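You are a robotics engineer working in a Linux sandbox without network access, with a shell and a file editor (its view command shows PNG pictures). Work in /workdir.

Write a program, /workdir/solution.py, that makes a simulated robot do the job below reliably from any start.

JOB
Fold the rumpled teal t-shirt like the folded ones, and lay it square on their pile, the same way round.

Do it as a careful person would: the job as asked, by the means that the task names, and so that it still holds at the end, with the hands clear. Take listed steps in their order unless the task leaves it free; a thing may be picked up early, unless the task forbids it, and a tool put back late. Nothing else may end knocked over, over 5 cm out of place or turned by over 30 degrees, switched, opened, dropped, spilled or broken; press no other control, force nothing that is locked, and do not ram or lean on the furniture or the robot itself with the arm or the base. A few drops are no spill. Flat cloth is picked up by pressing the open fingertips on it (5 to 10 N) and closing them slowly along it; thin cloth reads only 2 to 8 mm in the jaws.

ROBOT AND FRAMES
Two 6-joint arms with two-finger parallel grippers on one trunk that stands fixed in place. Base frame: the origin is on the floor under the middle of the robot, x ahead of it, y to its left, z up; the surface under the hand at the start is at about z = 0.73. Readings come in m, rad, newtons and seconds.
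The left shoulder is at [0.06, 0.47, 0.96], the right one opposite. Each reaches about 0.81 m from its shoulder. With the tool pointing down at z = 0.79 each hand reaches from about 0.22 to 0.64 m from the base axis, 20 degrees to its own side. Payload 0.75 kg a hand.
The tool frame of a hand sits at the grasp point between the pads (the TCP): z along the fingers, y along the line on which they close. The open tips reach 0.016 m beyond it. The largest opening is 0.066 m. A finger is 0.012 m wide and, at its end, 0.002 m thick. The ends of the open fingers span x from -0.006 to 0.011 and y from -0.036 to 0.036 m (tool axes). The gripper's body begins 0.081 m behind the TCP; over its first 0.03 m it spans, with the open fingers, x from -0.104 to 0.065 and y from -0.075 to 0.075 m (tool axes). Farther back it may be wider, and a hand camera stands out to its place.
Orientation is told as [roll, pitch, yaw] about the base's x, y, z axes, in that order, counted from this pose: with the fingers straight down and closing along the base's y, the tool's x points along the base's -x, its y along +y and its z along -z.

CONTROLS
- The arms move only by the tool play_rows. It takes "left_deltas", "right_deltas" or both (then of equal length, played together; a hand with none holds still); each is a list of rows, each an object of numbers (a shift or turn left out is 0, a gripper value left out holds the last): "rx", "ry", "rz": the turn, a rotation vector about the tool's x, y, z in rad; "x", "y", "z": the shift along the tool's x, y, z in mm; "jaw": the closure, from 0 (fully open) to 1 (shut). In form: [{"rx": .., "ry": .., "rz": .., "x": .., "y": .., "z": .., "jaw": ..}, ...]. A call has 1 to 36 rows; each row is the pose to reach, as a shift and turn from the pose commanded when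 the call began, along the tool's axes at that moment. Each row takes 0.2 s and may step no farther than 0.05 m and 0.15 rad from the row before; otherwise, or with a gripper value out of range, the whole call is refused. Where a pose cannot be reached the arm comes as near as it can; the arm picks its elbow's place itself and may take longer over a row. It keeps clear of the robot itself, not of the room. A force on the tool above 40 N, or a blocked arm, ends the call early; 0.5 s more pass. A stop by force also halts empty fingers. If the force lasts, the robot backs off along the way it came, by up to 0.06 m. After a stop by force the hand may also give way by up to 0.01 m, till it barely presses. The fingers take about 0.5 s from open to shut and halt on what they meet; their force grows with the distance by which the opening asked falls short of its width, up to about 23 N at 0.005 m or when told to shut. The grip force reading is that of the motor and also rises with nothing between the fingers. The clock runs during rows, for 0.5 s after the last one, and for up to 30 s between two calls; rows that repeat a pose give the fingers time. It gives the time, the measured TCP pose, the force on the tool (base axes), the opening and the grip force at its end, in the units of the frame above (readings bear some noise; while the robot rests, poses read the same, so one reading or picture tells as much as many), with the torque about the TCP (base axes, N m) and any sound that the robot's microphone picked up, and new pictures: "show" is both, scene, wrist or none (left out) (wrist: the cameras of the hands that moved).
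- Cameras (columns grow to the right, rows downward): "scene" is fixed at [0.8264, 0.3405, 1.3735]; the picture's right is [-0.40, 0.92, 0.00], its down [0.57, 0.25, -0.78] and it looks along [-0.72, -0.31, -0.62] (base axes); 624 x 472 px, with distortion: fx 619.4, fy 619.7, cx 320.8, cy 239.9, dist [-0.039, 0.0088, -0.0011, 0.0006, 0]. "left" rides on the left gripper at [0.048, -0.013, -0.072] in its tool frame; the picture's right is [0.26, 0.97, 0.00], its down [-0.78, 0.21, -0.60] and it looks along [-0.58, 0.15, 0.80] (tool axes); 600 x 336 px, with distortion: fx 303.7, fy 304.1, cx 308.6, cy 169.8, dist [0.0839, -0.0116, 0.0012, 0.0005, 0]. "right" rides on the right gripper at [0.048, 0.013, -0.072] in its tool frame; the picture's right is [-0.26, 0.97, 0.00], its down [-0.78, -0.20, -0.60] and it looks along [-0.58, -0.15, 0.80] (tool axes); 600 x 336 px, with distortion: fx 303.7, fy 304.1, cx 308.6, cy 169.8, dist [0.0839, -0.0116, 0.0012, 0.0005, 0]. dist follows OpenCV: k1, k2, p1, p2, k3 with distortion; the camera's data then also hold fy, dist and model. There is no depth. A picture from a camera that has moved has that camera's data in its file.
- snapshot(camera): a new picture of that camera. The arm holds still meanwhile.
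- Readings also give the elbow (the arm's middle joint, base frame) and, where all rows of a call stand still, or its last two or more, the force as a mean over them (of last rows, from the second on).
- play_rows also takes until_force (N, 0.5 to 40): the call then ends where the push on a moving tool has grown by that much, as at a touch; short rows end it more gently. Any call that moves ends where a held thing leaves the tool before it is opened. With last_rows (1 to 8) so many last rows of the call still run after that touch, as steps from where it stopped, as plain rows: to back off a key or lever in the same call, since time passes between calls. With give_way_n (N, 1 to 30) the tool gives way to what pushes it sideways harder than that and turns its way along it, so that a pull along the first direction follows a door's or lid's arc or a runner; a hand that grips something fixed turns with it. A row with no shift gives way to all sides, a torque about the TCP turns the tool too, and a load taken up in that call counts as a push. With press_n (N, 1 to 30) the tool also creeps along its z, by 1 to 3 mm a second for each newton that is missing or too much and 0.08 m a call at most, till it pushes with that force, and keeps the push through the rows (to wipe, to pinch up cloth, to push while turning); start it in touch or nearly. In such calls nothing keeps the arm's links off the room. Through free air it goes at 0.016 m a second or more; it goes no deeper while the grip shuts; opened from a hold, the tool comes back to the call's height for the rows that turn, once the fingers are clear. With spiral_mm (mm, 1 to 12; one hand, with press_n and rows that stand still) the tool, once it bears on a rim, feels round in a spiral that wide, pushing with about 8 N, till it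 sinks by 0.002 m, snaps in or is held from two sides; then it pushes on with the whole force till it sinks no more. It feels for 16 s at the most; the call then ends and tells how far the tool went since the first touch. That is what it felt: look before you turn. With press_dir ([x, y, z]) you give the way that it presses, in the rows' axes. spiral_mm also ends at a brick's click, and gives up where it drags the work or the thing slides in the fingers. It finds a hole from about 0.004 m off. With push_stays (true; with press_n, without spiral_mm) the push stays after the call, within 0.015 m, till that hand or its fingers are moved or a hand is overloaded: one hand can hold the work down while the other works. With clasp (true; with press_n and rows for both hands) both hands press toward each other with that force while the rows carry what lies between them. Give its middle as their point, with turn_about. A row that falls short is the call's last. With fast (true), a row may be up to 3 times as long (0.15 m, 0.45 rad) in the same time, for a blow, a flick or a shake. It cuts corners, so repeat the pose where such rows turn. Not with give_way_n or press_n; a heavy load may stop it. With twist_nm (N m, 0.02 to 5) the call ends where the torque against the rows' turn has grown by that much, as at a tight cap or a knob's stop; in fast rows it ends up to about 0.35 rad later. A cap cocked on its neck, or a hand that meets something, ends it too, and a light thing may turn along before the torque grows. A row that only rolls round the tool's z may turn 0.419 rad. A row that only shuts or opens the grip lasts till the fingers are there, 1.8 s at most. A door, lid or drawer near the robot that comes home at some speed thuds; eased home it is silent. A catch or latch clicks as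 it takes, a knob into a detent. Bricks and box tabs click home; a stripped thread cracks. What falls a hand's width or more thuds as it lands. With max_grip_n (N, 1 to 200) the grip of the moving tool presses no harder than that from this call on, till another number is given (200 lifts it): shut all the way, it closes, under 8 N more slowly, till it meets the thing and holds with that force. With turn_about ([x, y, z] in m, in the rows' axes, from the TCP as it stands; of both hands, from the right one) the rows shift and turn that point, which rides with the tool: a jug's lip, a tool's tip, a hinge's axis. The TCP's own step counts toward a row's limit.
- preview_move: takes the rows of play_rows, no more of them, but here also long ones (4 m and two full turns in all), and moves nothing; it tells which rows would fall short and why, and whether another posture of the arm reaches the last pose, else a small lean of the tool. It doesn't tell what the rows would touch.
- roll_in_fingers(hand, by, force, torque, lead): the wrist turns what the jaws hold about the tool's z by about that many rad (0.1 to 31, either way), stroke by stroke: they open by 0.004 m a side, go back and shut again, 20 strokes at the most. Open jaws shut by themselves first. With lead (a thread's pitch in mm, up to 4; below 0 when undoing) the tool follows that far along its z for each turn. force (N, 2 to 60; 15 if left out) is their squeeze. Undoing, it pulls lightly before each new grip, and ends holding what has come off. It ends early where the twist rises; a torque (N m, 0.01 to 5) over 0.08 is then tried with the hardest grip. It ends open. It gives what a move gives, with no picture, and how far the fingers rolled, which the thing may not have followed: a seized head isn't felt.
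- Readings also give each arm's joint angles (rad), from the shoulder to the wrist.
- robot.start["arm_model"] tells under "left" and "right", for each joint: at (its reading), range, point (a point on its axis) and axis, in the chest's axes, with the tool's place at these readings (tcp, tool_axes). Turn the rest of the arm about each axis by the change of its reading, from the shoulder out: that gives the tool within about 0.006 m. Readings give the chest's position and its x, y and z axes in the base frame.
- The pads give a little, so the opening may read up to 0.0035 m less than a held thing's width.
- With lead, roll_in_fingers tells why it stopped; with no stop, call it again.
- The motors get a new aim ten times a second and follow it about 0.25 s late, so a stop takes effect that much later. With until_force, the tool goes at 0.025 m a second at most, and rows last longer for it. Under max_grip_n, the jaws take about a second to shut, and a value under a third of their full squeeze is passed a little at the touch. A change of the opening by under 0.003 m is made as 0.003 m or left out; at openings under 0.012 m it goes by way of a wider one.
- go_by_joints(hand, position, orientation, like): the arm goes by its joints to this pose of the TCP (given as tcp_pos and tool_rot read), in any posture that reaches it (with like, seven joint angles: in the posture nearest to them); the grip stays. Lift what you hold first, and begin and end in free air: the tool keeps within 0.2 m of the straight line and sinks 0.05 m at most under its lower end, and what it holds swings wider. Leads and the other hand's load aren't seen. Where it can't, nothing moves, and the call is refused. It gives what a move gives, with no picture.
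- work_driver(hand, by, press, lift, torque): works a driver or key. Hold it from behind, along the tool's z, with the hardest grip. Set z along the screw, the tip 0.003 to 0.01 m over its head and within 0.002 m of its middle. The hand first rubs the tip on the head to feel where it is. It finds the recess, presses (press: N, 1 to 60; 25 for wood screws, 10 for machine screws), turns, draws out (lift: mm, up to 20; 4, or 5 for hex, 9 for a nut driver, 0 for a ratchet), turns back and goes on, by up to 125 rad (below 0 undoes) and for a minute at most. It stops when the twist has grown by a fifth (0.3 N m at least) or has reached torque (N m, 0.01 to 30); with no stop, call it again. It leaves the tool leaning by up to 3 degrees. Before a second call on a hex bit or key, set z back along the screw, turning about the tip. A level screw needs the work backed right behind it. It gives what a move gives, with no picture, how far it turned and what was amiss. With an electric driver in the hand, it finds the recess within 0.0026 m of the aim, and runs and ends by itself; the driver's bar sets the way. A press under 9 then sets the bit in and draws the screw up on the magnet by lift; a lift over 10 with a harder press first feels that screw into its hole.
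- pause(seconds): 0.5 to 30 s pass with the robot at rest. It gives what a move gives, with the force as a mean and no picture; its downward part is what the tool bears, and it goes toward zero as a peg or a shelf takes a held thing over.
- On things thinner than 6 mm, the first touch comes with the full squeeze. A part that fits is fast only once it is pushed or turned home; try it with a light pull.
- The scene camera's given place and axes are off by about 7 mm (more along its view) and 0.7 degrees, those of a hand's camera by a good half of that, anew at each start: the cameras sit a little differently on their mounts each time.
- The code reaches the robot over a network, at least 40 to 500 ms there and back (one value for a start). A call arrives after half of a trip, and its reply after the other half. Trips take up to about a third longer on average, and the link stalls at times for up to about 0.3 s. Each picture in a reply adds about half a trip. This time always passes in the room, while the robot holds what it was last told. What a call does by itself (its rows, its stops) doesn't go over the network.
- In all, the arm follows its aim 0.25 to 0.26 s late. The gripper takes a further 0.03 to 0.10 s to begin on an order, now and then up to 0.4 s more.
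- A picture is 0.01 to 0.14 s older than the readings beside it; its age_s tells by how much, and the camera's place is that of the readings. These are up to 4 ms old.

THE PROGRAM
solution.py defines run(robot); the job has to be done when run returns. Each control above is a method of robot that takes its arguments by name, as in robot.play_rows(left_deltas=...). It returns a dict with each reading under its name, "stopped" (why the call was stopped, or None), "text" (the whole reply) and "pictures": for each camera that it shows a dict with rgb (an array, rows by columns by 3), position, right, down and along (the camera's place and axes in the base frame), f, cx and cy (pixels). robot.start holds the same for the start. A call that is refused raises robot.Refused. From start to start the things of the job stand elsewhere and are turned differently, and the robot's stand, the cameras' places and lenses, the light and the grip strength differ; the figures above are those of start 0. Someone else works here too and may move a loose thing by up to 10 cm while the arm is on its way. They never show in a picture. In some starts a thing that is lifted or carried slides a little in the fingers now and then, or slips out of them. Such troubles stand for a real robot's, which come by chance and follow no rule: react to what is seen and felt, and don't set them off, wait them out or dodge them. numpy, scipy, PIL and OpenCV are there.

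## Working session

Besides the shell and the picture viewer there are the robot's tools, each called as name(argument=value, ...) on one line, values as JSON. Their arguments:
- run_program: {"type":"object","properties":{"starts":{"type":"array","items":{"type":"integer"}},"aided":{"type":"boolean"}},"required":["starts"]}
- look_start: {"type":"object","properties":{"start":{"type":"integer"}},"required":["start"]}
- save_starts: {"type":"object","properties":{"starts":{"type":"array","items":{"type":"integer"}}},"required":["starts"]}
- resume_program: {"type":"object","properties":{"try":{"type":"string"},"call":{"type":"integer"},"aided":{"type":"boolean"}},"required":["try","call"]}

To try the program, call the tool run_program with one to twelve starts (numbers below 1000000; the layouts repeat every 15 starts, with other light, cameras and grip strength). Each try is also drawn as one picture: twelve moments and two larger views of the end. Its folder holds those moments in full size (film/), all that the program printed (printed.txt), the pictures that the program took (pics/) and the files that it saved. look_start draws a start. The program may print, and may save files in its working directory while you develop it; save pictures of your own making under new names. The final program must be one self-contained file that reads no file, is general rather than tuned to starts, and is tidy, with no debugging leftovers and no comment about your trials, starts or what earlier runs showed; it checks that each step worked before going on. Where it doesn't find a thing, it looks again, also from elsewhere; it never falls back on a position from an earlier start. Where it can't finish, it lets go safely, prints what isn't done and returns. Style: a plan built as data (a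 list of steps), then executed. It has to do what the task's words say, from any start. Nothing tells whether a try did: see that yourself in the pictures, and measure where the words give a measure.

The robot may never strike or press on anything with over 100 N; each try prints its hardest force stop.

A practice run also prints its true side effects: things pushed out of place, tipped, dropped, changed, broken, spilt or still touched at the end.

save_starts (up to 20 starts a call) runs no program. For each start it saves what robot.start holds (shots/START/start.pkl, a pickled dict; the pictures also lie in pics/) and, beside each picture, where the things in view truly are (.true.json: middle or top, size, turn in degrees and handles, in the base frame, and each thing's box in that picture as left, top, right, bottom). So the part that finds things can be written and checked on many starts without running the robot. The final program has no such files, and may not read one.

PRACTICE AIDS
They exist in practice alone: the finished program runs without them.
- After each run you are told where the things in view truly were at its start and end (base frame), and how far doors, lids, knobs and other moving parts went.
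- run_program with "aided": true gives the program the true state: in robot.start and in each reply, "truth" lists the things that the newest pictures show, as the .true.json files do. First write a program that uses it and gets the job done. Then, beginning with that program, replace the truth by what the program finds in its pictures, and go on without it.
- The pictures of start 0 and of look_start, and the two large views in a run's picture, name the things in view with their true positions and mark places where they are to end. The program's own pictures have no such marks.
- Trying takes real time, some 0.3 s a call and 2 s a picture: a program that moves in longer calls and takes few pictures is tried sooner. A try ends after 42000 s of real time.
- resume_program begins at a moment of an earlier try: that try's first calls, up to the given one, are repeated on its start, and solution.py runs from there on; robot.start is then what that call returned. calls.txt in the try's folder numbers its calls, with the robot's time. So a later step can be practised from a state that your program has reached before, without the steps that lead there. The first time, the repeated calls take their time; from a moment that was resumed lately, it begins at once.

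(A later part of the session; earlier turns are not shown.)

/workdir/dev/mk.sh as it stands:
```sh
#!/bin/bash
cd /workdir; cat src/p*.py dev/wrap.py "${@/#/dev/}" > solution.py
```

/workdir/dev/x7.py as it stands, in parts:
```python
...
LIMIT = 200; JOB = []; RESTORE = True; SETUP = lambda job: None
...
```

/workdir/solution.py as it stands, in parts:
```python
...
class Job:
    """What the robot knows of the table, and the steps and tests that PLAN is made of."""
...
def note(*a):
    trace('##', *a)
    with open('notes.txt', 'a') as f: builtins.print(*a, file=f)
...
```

```bash
cd /workdir; for r in runs/036_*; do echo == $r; cut -c1-200 $r/notes.txt | head -60; done | head -330
```

```text
== runs/036_start121
    pile (0.419-0.361j) -1 
  [21] 7min A 0.028
shake_out
    cost 0.7+0.1 [0.43+0.14j 0.29+0.02j] [114.  90.]
    grip [0.0042, 0.004]
    span 0.44
    held [0.0034, 0.0038]
  [32] 21min A 0.092 hem
lay_flat
    cost 1.0+0.1 [0.52+0.04j 0.29+0.j  ] [82. 90.]
    grip [0.0019, 0.0021]
    held [0.0019, 0.0019]
  [41] 33min A 0.140 hem flat L 0.438 hw 0.168 0.153 bow 0.001 emb 0.006 over -0.002
halve
    cost 0.9+4.3 [0.47+0.01j 0.43+0.24j] [89. 18.]
    grip [0.0042, 0.0044]
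    held [0.0038, 0.0038]
  [50] 43min A 0.078 hem half L 0.243 hw 0.162 0.167 bow 0.003 emb -0.000 over -0.001
draw_pile
    pile (0.419-0.361j) -2 
    [54] slide Dr1 sh0 (-0.1+0.091j) (0.024+0.17j) -> (0.416-0.227j) -23
    pile (0.391-0.244j) -30 
    [62] slide Dl2 sh0 (-0.1+0.091j) (0.028+0.098j) -> (0.435-0.188j) -45
    pile (0.422-0.189j) -39 
  [74] 49min A 0.077 half L 0.241 hw 0.160 0.169 bow 0.003 emb -0.001 over 0.000
stack
    cost 1.5+0.4 [0.36+0.13j 0.35-0.26j] [106. 140.]
    grip [0.0059, 0.0069]
    held [0.0053, 0.0061]
  [84] 68min A 0.047 pkg 0.213x0.259 out 0.013 off (-0.018+0.007j) 1.64
tuck
    cost 0.4+0.0 [0.43-0.13j 0.45-0.11j] [140. 140.]
    grip [0.0, 0.0046]
  setback: a pinch came up empty
    held [0.0, 0.0046]
  [94] 86min A 0.043 pkg 0.216x0.220 out 0.014 off (-0.014-0.01j) 0.11
tuck
    cost 0.4+0.0 [0.44-0.13j 0.45-0.11j] [140. 140.]
    grip [0.0063, 0.0048]
    held [0.0055, 0.0044]
  [104] 98min A 0.042 pkg 0.199x0.227 out 0.004 off (-0.016-0.009j) 0.16
tuck
    cost 3.1+0.0 [0.37-0.22j 0.35-0.23j] [140. 140.]
    grip [0.0042, 0.0078]
    held [0.004, 0.0076]
  [114] 114min A 0.034 pkg 0.151x0.240 out 0.013 off (-0.021-0.021j) -0.02
fetch
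    cost 0.0+3.0 [0.42-0.19j 0.29+0.13j] [112. 112.]
    grip [0.0032]
    held [0.0032]
  [128] 122min A 0.033
fetch
    pile (0.433-0.161j) -31 
    [132] slide Pl2 sh0 (-0.099+0.118j) (-0.02-0.182j) -> (0.388-0.263j) -14
    pile (0.389-0.261j) -8 
    [142] slide Pr1 sh0 (-0.102+0.118j) (0.028-0.127j) -> (0.427-0.363j) -1
    pile (0.419-0.331j) 16 
    [150] slide Dr1 sh0 (-0.1+0.091j) (0.007+0.049j) -> (0.428-0.312j) 6
    pile (0.414-0.311j) 10 
    [158] slide Pr1 sh0 (0.098+0.118j) (0.017-0.076j) -> (0.427-0.358j) -5
== runs/036_start122
    pile (0.368-0.507j) 2 
  [21] 7min A 0.027
shake_out
    cost 0.5+0.1 [0.32-0.02j 0.31-0.1j ] [114.  98.]
    grip [0.0062, 0.0045]
    span 0.44
    held [0.0048, 0.0045]
  [32] 22min A 0.092 hem
lay_flat
    cost 1.6+0.2 [0.53-0.05j 0.25-0.02j] [113.  90.]
    grip [0.0022, 0.0022]
    held [0.002, 0.0022]
  [41] 33min A 0.133 hem flat L 0.413 hw 0.165 0.150 bow 0.001 emb 0.007 over -0.002
halve
    cost 0.9+8.0 [0.43-0.03j 0.43+0.18j] [87. 10.]
    grip [0.0053, 0.0062]
    held [0.0034, 0.0028]
  [51] 45min A 0.075 half L 0.222 hw 0.172 0.158 bow 0.001 emb 0.007 over -0.002
draw_pile
    pile (0.37-0.507j) 2 
    [55] slide Dr2 sh0 (-0.067+0.091j) (-0.069+0.158j) -> (0.302-0.363j) -5
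    pile (0.303-0.374j) -3 
    [63] slide Dr2 sh0 (-0.067+0.091j) 0.155j -> (0.292-0.234j) -19
    pile (0.29-0.257j) -1 
  setback: the pile cannot be made out
  [77] 51min A 0.075 half L 0.223 hw 0.165 0.166 bow 0.001 emb -0.000 over -0.002
draw_pile
    pile (0.29-0.257j) -1 
  setback: the pile cannot be made out
  [87] 54min A 0.075 half L 0.223 hw 0.165 0.166 bow 0.001 emb -0.001 over -0.002
draw_pile
    pile (0.281-0.256j) 179 
    [91] slide Dr3 sh1 (-0+0.091j) (-0.171-0.014j) -> (0.396-0.284j) -172
    pile (0.432-0.267j) 2 
    [99] slide Dr1 sh1 (-0.1+0.091j) (-0.075+0.069j) -> (0.362-0.195j) -11
  setback: the hand cannot get at the board
    held [0.0]
  [105] 59min A 0.075 half L 0.223 hw 0.172 0.159 bow 0.001 emb 0.007 over -0.002
draw_pile
    pile (0.433-0.272j) 5 
    [109] slide Dr1 sh2 (-0.033+0.091j) (-0.122+0.062j) -> (0.339-0.187j) 3
    pile (0.39-0.253j) 7 
    [117] slide Pr2 sh3 (0.105+0.117j) (-0.041-0.086j) -> (0.352-0.33j) -11
    pile (0.328-0.307j) -3 
    [125] slide Dr2 sh3 (-0.033+0.091j) (0.048+0.109j) -> (0.402-0.238j) -28
  setback: the hand cannot get at the board
    held [0.0]
  [131] 69min A 0.075 half L 0.223 hw 0.171 0.160 bow 0.001 emb 0.005 over -0.002
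draw_pile
    pile (0.325-0.325j) -3 
    [135] slide Dr1 sh4 (-0.1+0.091j) (-0.032+0.115j) -> (0.332-0.223j) -25
  setback: the hand cannot get at the board
    held [0.0]
  [141] 73min A 0.075 half L 0.222 hw 0.165 0.167 bow 0.001 emb -0.001 over -0.002
draw_pile
    pile (0.326-0.318j) -3 
    [145] slide Dr1 sh5 (0.1+0.091j) (-0.067-0.005j) -> (0.306-0.323j) -9
    pile (0.28-0.319j) -2 
    [155] slide Dr4 sh5 (-0.1+0.091j) (-0.047+0.166j) -> (0.273-0.18j) -24
  setback: the hand cannot get at the board
== runs/036_start124
    pile (0.794-0.356j) 46 
  [21] 7min A 0.028
shake_out
    cost 1.4+6.6 [0.45-0.02j 0.31+0.j  ] [161.  90.]
    grip [0.0043, 0.0036]
    span 0.44
    held [0.0032, 0.0032]
  [32] 21min A 0.095 hem
lay_flat
    cost 1.9+0.3 [0.54+0.02j 0.31+0.j  ] [103.  90.]
    grip [0.0026, 0.002]
    held [0.0024, 0.002]
  [41] 33min A 0.133 hem flat L 0.437 hw 0.160 0.143 bow 0.002 emb 0.004 over -0.001
halve
    cost 4.0+18.6 [0.48-0.01j 0.45+0.22j] [90.  2.]
    grip [0.0068, 0.0037]
    held [0.0019, 0.0037]
  [61] 47min A 0.072 hem half L 0.239 hw 0.168 0.140 bow 0.007 emb 0.010 over -0.003
draw_pile
    pile (0.794-0.356j) 46 
    [67] slide Dr1 sh0 (-0.1+0.091j) (-0.069+0.158j) -> (0.647-0.308j) 34
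    pile (0.653-0.332j) 32 
    [75] slide Dr1 sh0 (-0.1+0.091j) (-0.069+0.158j) -> (0.519-0.25j) 21
    pile (0.522-0.268j) 20 
    [83] slide Dr1 sh0 (-0.1+0.091j) (-0.047+0.166j) -> (0.422-0.152j) 5
    pile (0.417-0.183j) 0 
    [91] slide Dl1 sh0 (-0.1+0.091j) (-0.012+0.084j) -> (0.402-0.118j) -9
    pile (0.384-0.136j) -15 
  [113] 60min A 0.072 half L 0.238 hw 0.180 0.130 bow 0.010 emb 0.020 over -0.002
stack
    cost 5.0+0.1 [0.35+0.15j 0.35-0.23j] [ 94. 165.]
    grip [0.0049, 0.0077]
    held [0.0039, 0.0071]
  [124] 82min A 0.048 pkg 0.232x0.230 out 0.013 off (-0.005-0.005j) 0.04
tuck
    cost 2.1+0.0 [0.38-0.08j 0.39-0.06j] [165. 165.]
    grip [0.0044, 0.0041]
    held [0.0044, 0.0037]
  [137] 104min A 0.035
fetch
    cost 0.0+2.3 [0.38-0.14j 0.63-0.42j] [-50. -50.]
    grip [0.0043]
    held [0.0039]
  [149] 112min A 0.034 pkg 0.173x0.226 out 0.019
fetch
    pile (0.389-0.155j) -9 
    [153] slide Dl1 sh0 (0.033+0.091j) (0.024+0.17j) -> (0.454+0j) -8
    pile (0.463-0.034j) 7 
    [162] slide Pl3 sh0 (-0.105+0.117j) (0.078-0.166j) -> (0.557-0.134j) 15
    pile (0.501-0.077j) 18 
    [171] slide Pr2 sh0 (-0.105+0.117j) (0.078-0.166j) -> (0.622-0.156j) 30
    pile (0.553-0.131j) 30 
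    [179] slide Pr2 sh0 (-0.036+0.118j) (0.04-0.179j) -> (0.672-0.237j) 34
    pile (0.636-0.246j) 16 
    [187] slide Pr1 sh0 (-0.098+0.118j) (-0.032-0.144j) -> (0.675-0.324j) 39
    pile (0.671-0.313j) 33 
    [195] slide Pr1 sh0 (-0.105+0.117j) (0.063-0.134j) -> (0.799-0.349j) 47
    pile (0.731-0.344j) 42 
    [203] slide Pr1 sh0 (-0.106+0.116j) (0.041-0.066j) -> (0.801-0.352j) 48
    pile (0.762-0.353j) 48 
== runs/036_start127
    pile (0.776-0.38j) 47 
  [21] 6min A 0.027
shake_out
    cost 6.4+7.4 [0.47-0.02j 0.31+0.j  ] [13. 90.]
    grip [0.0051, 0.0034]
    span 0.44
    held [0.0048, 0.0031]
  [32] 21min A 0.095 hem
lay_flat
    cost 1.6+0.3 [0.55-0.01j 0.31+0.j  ] [103.  90.]
    grip [0.0024, 0.0024]
    held [0.002, 0.002]
  [41] 32min A 0.135 hem
lay_flat
    cost 2.7+1.6 [0.3 +0.j 0.65+0.j] [92. 90.]
    grip [0.0027, 0.0027]
    held [0.0024, 0.0027]
  [50] 40min A 0.137 hem flat L 0.435 hw 0.161 0.160 bow 0.001 emb 0.005 over -0.002
halve
    cost 0.6+7.1 [0.47-0.j   0.47+0.02j] [90. 18.]
    grip [0.0034, 0.0048]
    held [0.0034, 0.0037]
  [59] 49min A 0.074 hem half L 0.229 hw 0.164 0.165 bow 0.001 emb 0.004 over -0.001
draw_pile
    pile (0.776-0.381j) 48 
    [63] slide Dr2 sh0 0.091j (-0.024+0.17j) -> (0.653-0.269j) 49
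    pile (0.651-0.285j) 49 
    [71] slide Dr2 sh0 (0.1+0.091j) (-0.047+0.166j) -> (0.554-0.196j) 74
    pile (0.581-0.196j) 82 
    [79] slide Dr1 sh0 (0.1+0.091j) (-0.069+0.158j) -> (0.457-0.189j) 107
    pile (0.477-0.182j) 110 
    [87] slide Dr6 sh0 (0.1+0.091j) (-0.007+0.049j) -> (0.435-0.189j) 117
    pile (0.449-0.18j) 121 
  [97] 59min A 0.074 half L 0.228 hw 0.157 0.172 bow 0.001 emb -0.004 over -0.001
stack
    cost 0.9+0.4 [0.36+0.08j 0.37-0.24j] [105. 121.]
    grip [0.0058, 0.0058]
    held [0.0048, 0.0054]
  [108] 78min A 0.048 pkg 0.208x0.292 out 0.010 off (-0.003-0.028j) -1.62
tuck
    cost 0.5+0.0 [0.5 -0.16j 0.52-0.15j] [120. 121.]
    grip [0.0048, 0.0065]
    held [0.0044, 0.0051]
  [118] 90min A 0.040 pkg 0.190x0.219 out 0.004 off (0.004+0.004j) -0.03
return_pile
    pile (0.45-0.181j) 121 
    [122] slide Dr7 sh1 (-0.033+0.091j) (0.154-0.012j) -> (0.399-0.087j) 95
    pile (0.407-0.064j) 109 
    [130] slide Dr24 sh6 (-0.1+0.091j) (0.049+0.045j) -> (0.365-0.047j) 99
    pile (0.378-0.046j) 101 
    [138] slide Pl121 sh11 (0.106+0.116j) (-0.096-0.156j) -> (0.5-0.111j) 93
  setback: the hand cannot get at the board
    held [0.0]
  [145] 102min A 0.039 pkg 0.189x0.215 out 0.006 off (0.007+0.005j) -0.03
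return_pile
    pile (0.379-0.048j) 101 
    [149] slide Pr79 sh17 (-0.038+0.117j) (0.033-0.071j) -> (0.407-0.009j) 99
  setback: the hand cannot get at the board
    held [0.0]
  [154] 104min A 0.039 pkg 0.189x0.212 out 0.007 off (0.009+0.007j) -0.03
== runs/036_start132
    pile (0.375-0.516j) 0 
  [21] 7min A 0.027
shake_out
    cost 0.2+0.1 [0.34-0.01j 0.31-0.06j] [115.  98.]
    grip [0.0048, 0.0046]
    span 0.44
    held [0.0042, 0.004]
  [32] 22min A 0.088 hem
lay_flat
    cost 1.1+0.1 [0.52-0.01j 0.25-0.02j] [85. 90.]
    grip [0.0023, 0.0021]
    held [0.0021, 0.0018]
  [41] 33min A 0.136 hem flat L 0.437 hw 0.156 0.161 bow 0.001 emb 0.000 over -0.000
halve
    cost 1.0+6.9 [0.43-0.02j 0.45+0.18j] [89.  2.]
    grip [0.0032, 0.0049]
    held [0.003, 0.0039]
  [51] 45min A 0.075 hem half L 0.228 hw 0.158 0.171 bow 0.002 emb -0.005 over -0.001
draw_pile
    pile (0.375-0.514j) -2 
    [55] slide Dr1 sh0 (-0.033+0.091j) (0.069+0.158j) -> (0.421-0.37j) -18
    pile (0.419-0.375j) -17 
    [63] slide Dr1 sh0 (-0.067+0.091j) (-0.042+0.149j) -> (0.416-0.234j) -24
    pile (0.412-0.237j) -26 
    [71] slide Dl2 sh0 (-0.1+0.091j) (0.044+0.072j) -> (0.453-0.207j) -40
    pile (0.45-0.197j) -35 
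  [83] 53min A 0.075 half L 0.229 hw 0.164 0.165 bow 0.001 emb 0.002 over -0.001
stack
    cost 1.4+1.3 [0.37+0.09j 0.39-0.27j] [ 92. 145.]
    grip [0.0062, 0.0073]
    held [0.0055, 0.0072]
  [93] 73min A 0.048 pkg 0.241x0.220 out 0.020 off (-0.008+0.007j) 0.05
tuck
    cost 0.5+0.0 [0.47-0.14j 0.48-0.12j] [145. 145.]
    grip [0.0036, 0.0052]
    held [0.0032, 0.0048]
  [105] 94min A 0.041 pkg 0.203x0.221 out 0.006 off (-0.003-0.013j) 0.03
tuck
    cost 3.9+0.0 [0.4 -0.23j 0.39-0.25j] [145. 145.]
    grip [0.0059, 0.0046]
    held [0.0053, 0.0043]
  [116] 111min A 0.034 pkg 0.170x0.221 out 0.005 off (-0.017-0.011j) 0.17
fetch
    cost 0.1+2.1 [0.45-0.2j  0.29+0.13j] [116. 116.]
    grip [0.0034]
    held [0.0032]
  [128] 124min A 0.036
fetch
    pile (0.43-0.245j) -32 
    [132] slide Pl2 sh0 (-0.098+0.118j) (-0.028-0.127j) -> (0.42-0.253j) -19
    pile (0.416-0.309j) -16 
    [142] slide Pr2 sh0 (-0.002+0.118j) (0.036-0.162j) -> (0.402-0.394j) -26
    pile (0.381-0.422j) -24 
  setback: the pile cannot be made out
  [157] 129min A 0.036
fetch
    pile (0.382-0.422j) -23 
  setback: the pile cannot be made out
  [167] 130min A 0.036
fetch
== runs/036_start133
    pile (0.38-0.305j) 1 
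  [22] 8min A 0.028
shake_out
    cost 0.7+0.2 [0.34+0.2j  0.29+0.06j] [119.  90.]
    grip [0.0065, 0.0044]
    span 0.44
    held [0.0041, 0.0034]
  [33] 30min A 0.092 hem
lay_flat
    cost 1.3+0.1 [0.53+0.07j 0.25+0.04j] [98. 90.]
    grip [0.0028, 0.0025]
    held [0.0025, 0.0023]
  [42] 39min A 0.143 hem flat L 0.440 hw 0.166 0.155 bow 0.001 emb 0.001 over -0.003
halve
    cost 0.6+3.9 [0.42+0.03j 0.43+0.22j] [90. 26.]
    grip [0.0061, 0.0047]
    held [0.0031, 0.0038]
  [51] 48min A 0.072 hem half L 0.224 hw 0.173 0.158 bow 0.001 emb 0.006 over -0.000
draw_pile
    pile (0.381-0.308j) 6 
    [55] slide Dr1 sh0 (-0.067+0.091j) (0.016+0.118j) -> (0.383-0.207j) -13
    pile (0.365-0.226j) -12 
    [63] slide Dl2 sh0 (-0.1+0.091j) (0.113+0.105j) -> (0.446-0.182j) -45
    pile (0.447-0.174j) -32 
```

```bash
cd /workdir; cat > dev/y.py <<'E'
RESTORE = False; LIMIT = 135
def vary():
    global PLAN
    inner = Job.fetch
    def fetch(job):
        if job.on_pile: note('FETCH FROM PILE'); raise TimeoutError
        inner(job)
    Job.fetch = fetch
    PLAN = [PLAN[0]._replace(act=fetch)] + PLAN[1:]
E
bash dev/mk.sh x7.py y.py; python -c "import ast;ast.parse(open('solution.py').read())"; cat dev/dry.py | head -30; cat dev/g1.sh; cp -r src src_s8
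```

```text
# dry run of solution.py against an ideal arm; pictures are stale
import sys,pickle,os,numpy as np
from scipy.spatial.transform import Rotation as Rot
class Fake:
    Refused=Exception
    def __init__(s,g,start):
        s.g=g; s.start=start; s.arms={n:g['Arm'](n,k) for n,k in (('left',1),('right',-1))}
        for a in s.arms.values(): a.take_reading(start)
        s.p={n:a.read for n,a in s.arms.items()}; s.t=0; s.w={n:0.066 for n in s.arms}; s.bad=0; s.quiet=False
    def go_by_joints(s,hand,position,orientation,like):
        s.p[hand]=(np.array(position),Rot.from_euler('xyz',orientation).as_matrix()@s.g['FINGERS_DOWN']); return s.play_rows()
    def play_rows(s,**k):
        g=s.g; n=0
        for h,a in s.arms.items():
            rows=k.get(h+'_deltas')
            if not rows: continue
            assert len(rows)<=36
            p0,R0=s.p[h]; last=s.p[h]; ql=a.solve(*last)[0]
            for i,r in enumerate(rows):
                p=p0+R0@np.array([r[x] for x in 'xyz'])/1000; R=R0@g['turn']([r['r'+x] for x in 'xyz']); lim=3 if k.get('fast') else 1
                if np.linalg.norm(p-last[0])>0.05*lim or Rot.from_matrix(last[1].T@R).magnitude()>0.15*lim: print('   REFUSED',h,i)
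                q,d=a.solve(p,R)
                if d>0.602 or q[1]>1.22 or q[2]>3.1 or abs(q[3])>3.05 or q[4]>2.19 or abs(q[5])>3.05 or abs(q-ql).max()>0.6*lim: print('   BAD row',h,i,p.round(3),q.round(2),round(d,3)); s.bad+=1
                last=(p,R); ql=q; s.w[h]=max(0.066*(1-r['jaw']),0.003)
            s.p[h]=last; n=len(rows)
        s.t+=0.2*n+0.7
        o={k:v for k,v in s.start.items() if k!='arm_model'}; o['time_s']=round(s.t,1); o['stopped']=None
        for h,(p,R) in s.p.items():
            o[h+'_tcp_pos']=list(p); o[h+'_tool_rot']=list(Rot.from_matrix(R@g['FINGERS_DOWN']).as_euler('xyz')); o[h+'_gripper_width']=s.w[h]
            q=s.arms[h].solve(p,R)[0].copy(); q[[0,3,5]]*=-s.arms[h].side; o[h+'_joint angles']=list(np.insert(q,2,0))
cd /workdir
(OUT=a python dev/g1.py $1 $2 $3 $4 > /tmp/a.txt 2>&1 &  OUT=b python dev/g1.py $5 $6 $7 $8 > /tmp/b.txt 2>&1; wait); cat /tmp/a.txt /tmp/b.txt | grep -v "^   BAD" | cut -c1-600; python -c "
import cv2,numpy as np
cv2.imwrite('/workdir/viz/a.png',np.vstack([cv2.imread('/workdir/viz/a.png'),cv2.imread('/workdir/viz/b.png')]))"
```

run_program(starts=[135,139,137,140,144,149], aided=true)

```text
start 135: the program ran to its end; ended at 551 s after 155 calls; force stops 0; side effects: none; picture: runs/037_start135/film.png
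truly, at the start (base frame, m): small teal t-shirt middle [0.417, 0.136, 0.762], its own corners (two of the hem, then the upper outer ends) [[0.346, 0.1, 0.731], [0.409, 0.137, 0.731], [0.502, 0.066, 0.731], [0.335, 0.184, 0.731]], the middle of its top edge [0.503, 0.15, 0.735], 20% lying open; coffee mill middle [0.721, 0.537, 0.982], turned 45.0 degrees
truly, at the end (base frame, m): small teal t-shirt middle [0.787, -0.23, 0.794], its own corners (two of the hem, then the upper outer ends) [[0.823, -0.152, 0.782], [0.858, -0.166, 0.781], [0.772, -0.187, 0.781], [0.81, -0.198, 0.784]], the middle of its top edge [0.853, -0.149, 0.784], 27% lying open
truly, parts that move: coffee mill drawer slides from 0 (shut) to 70 (open) mm: -0 at the start, -0 to -0 on the way, -0 at the end
shake_out lay_flat halve draw_pile stack tuck return_pile Done: the sh

start 139: the program ran to its end; ended at 711 s after 198 calls; force stops 2, the hardest at 43 N; side effects: none; picture: runs/037_start139/film.png
truly, at the start (base frame, m): small teal t-shirt middle [0.448, -0.013, 0.762], its own corners (two of the hem, then the upper outer ends) [[0.386, -0.063, 0.731], [0.441, -0.014, 0.731], [0.546, -0.064, 0.731], [0.359, 0.017, 0.731]], the middle of its top edge [0.529, 0.017, 0.735], 21% lying open
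truly, at the end (base frame, m): small teal t-shirt middle [0.788, -0.351, 0.795], its own corners (two of the hem, then the upper outer ends) [[0.787, -0.293, 0.781], [0.833, -0.281, 0.787], [0.786, -0.322, 0.803], [0.747, -0.297, 0.783]], the middle of its top edge [0.879, -0.274, 0.783], 26% lying open; folded orange t-shirt middle [0.808, -0.352, 0.769], turned -43.0 degrees; folded yellow t-shirt middle [0.811, -0.34, 0.748], turned -45.0 degrees; linen board middle [0.8, -0.346, 0.734], turned -39.0 degrees
truly, parts that move: coffee mill drawer slides from 0 (shut) to 70 (open) mm: -0 at the start, -0 to -0 on the way, -0 at the end; pepper mill crank turns from 0 (shut) to 360 (open) degrees: 0 at the start, 0 to 0 on the way, 0 at the end
shake_out lay_flat halve draw_pile stack tuck return_pile tuck setback: the fetch FETCH FROM P TIME

start 137: the program ran to its end; ended at 596 s after 147 calls; force stops 0; side effects: none; picture: runs/037_start137/film.png
truly, at the start (base frame, m): small teal t-shirt middle [0.329, -0.015, 0.762], its own corners (two of the hem, then the upper outer ends) [[0.251, -0.007, 0.731], [0.323, -0.011, 0.731], [0.362, -0.121, 0.731], [0.288, 0.07, 0.731]], the middle of its top edge [0.408, -0.051, 0.735], 21% lying open; folded orange t-shirt middle [0.37, -0.51, 0.769], turned -89.0 degrees; folded yellow t-shirt middle [0.38, -0.505, 0.748], turned -91.0 degrees; linen board middle [0.375, -0.505, 0.734], turned -90.0 degrees
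truly, at the end (base frame, m): small teal t-shirt middle [0.364, -0.52, 0.792], its own corners (two of the hem, then the upper outer ends) [[0.435, -0.487, 0.784], [0.435, -0.509, 0.784], [0.397, -0.511, 0.793], [0.366, -0.498, 0.789]], the middle of its top edge [0.488, -0.507, 0.781], 30% lying open; folded orange t-shirt middle [0.381, -0.508, 0.769], turned -87.0 degrees; folded yellow t-shirt middle [0.392, -0.502, 0.748], turned -90.0 degrees; linen board middle [0.39, -0.507, 0.734], turned -84.0 degrees
shake_out lay_flat halve draw_pile stack tuck return_pile tuck setback: the fetch FETCH FROM P TIME

start 140: the program ran to its end; ended at 491 s after 137 calls; force stops 0; side effects: none; picture: runs/037_start140/film.png
truly, at the start (base frame, m): small teal t-shirt middle [0.391, 0.019, 0.762], its own corners (two of the hem, then the upper outer ends) [[0.316, -0.006, 0.731], [0.384, 0.02, 0.731], [0.465, -0.064, 0.731], [0.319, 0.079, 0.731]], the middle of its top edge [0.478, 0.018, 0.735], 21% lying open
truly, at the end (base frame, m): small teal t-shirt middle [0.374, -0.505, 0.793], its own corners (two of the hem, then the upper outer ends) [[0.448, -0.51, 0.789], [0.457, -0.513, 0.781], [0.381, -0.484, 0.791], [0.399, -0.465, 0.785]], the middle of its top edge [0.494, -0.51, 0.78], 27% lying open
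truly, parts that move: coffee mill drawer slides from 0 (shut) to 70 (open) mm: -0 at the start, -0 to -0 on the way, -0 at the end
shake_out lay_flat halve draw_pile stack tuck return_pile Done: the sh

start 144: the program ran to its end; ended at 534 s after 153 calls; force stops 0; side effects: none; picture: runs/037_start144/film.png
truly, at the start (base frame, m): small teal t-shirt middle [0.415, 0.014, 0.762], its own corners (two of the hem, then the upper outer ends) [[0.336, 0.024, 0.731], [0.409, 0.018, 0.731], [0.445, -0.093, 0.731], [0.375, 0.1, 0.731]], the middle of its top edge [0.493, -0.024, 0.735], 21% lying open; folded orange t-shirt middle [0.374, -0.509, 0.769], turned -94.0 degrees; folded yellow t-shirt middle [0.384, -0.51, 0.748], turned -96.0 degrees; linen board middle [0.38, -0.505, 0.734], turned -95.0 degrees
truly, at the end (base frame, m): small teal t-shirt middle [0.36, -0.516, 0.794], its own corners (two of the hem, then the upper outer ends) [[0.346, -0.436, 0.781], [0.454, -0.527, 0.783], [0.34, -0.521, 0.788], [0.414, -0.492, 0.783]], the middle of its top edge [0.482, -0.527, 0.78], 29% lying open
truly, parts that move: coffee mill drawer slides from 0 (shut) to 70 (open) mm: -0 at the start, -0 to -0 on the way, -0 at the end
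shake_out lay_flat halve draw_pile stack tuck return_pile Done: the sh

start 149: the program ran to its end; ended at 1067 s after 290 calls; force stops 0; side effects: none; picture: runs/037_start149/film.png
truly, at the start (base frame, m): small teal t-shirt middle [0.448, -0.113, 0.762], its own corners (two of the hem, then the upper outer ends) [[0.377, -0.147, 0.731], [0.441, -0.113, 0.731], [0.531, -0.186, 0.731], [0.368, -0.063, 0.731]], the middle of its top edge [0.534, -0.102, 0.735], 21% lying open; folded orange t-shirt middle [0.423, -0.559, 0.769], turned -90.0 degrees; folded yellow t-shirt middle [0.433, -0.557, 0.748], turned -93.0 degrees; linen board middle [0.428, -0.555, 0.734], turned -91.0 degrees
truly, at the end (base frame, m): small teal t-shirt middle [0.439, -0.583, 0.79], its own corners (two of the hem, then the upper outer ends) [[0.522, -0.537, 0.781], [0.5, -0.585, 0.781], [0.438, -0.563, 0.782], [0.465, -0.572, 0.787]], the middle of its top edge [0.556, -0.555, 0.78], 31% lying open
truly, parts that move: pepper mill crank turns from 0 (shut) to 360 (open) degrees: 0 at the start, 0 to 0 on the way, 0 at the end
shake_out lay_flat halve draw_pile stack tuck return_pile return_pile tuck setback: the fetch FETCH FROM P TIME
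```

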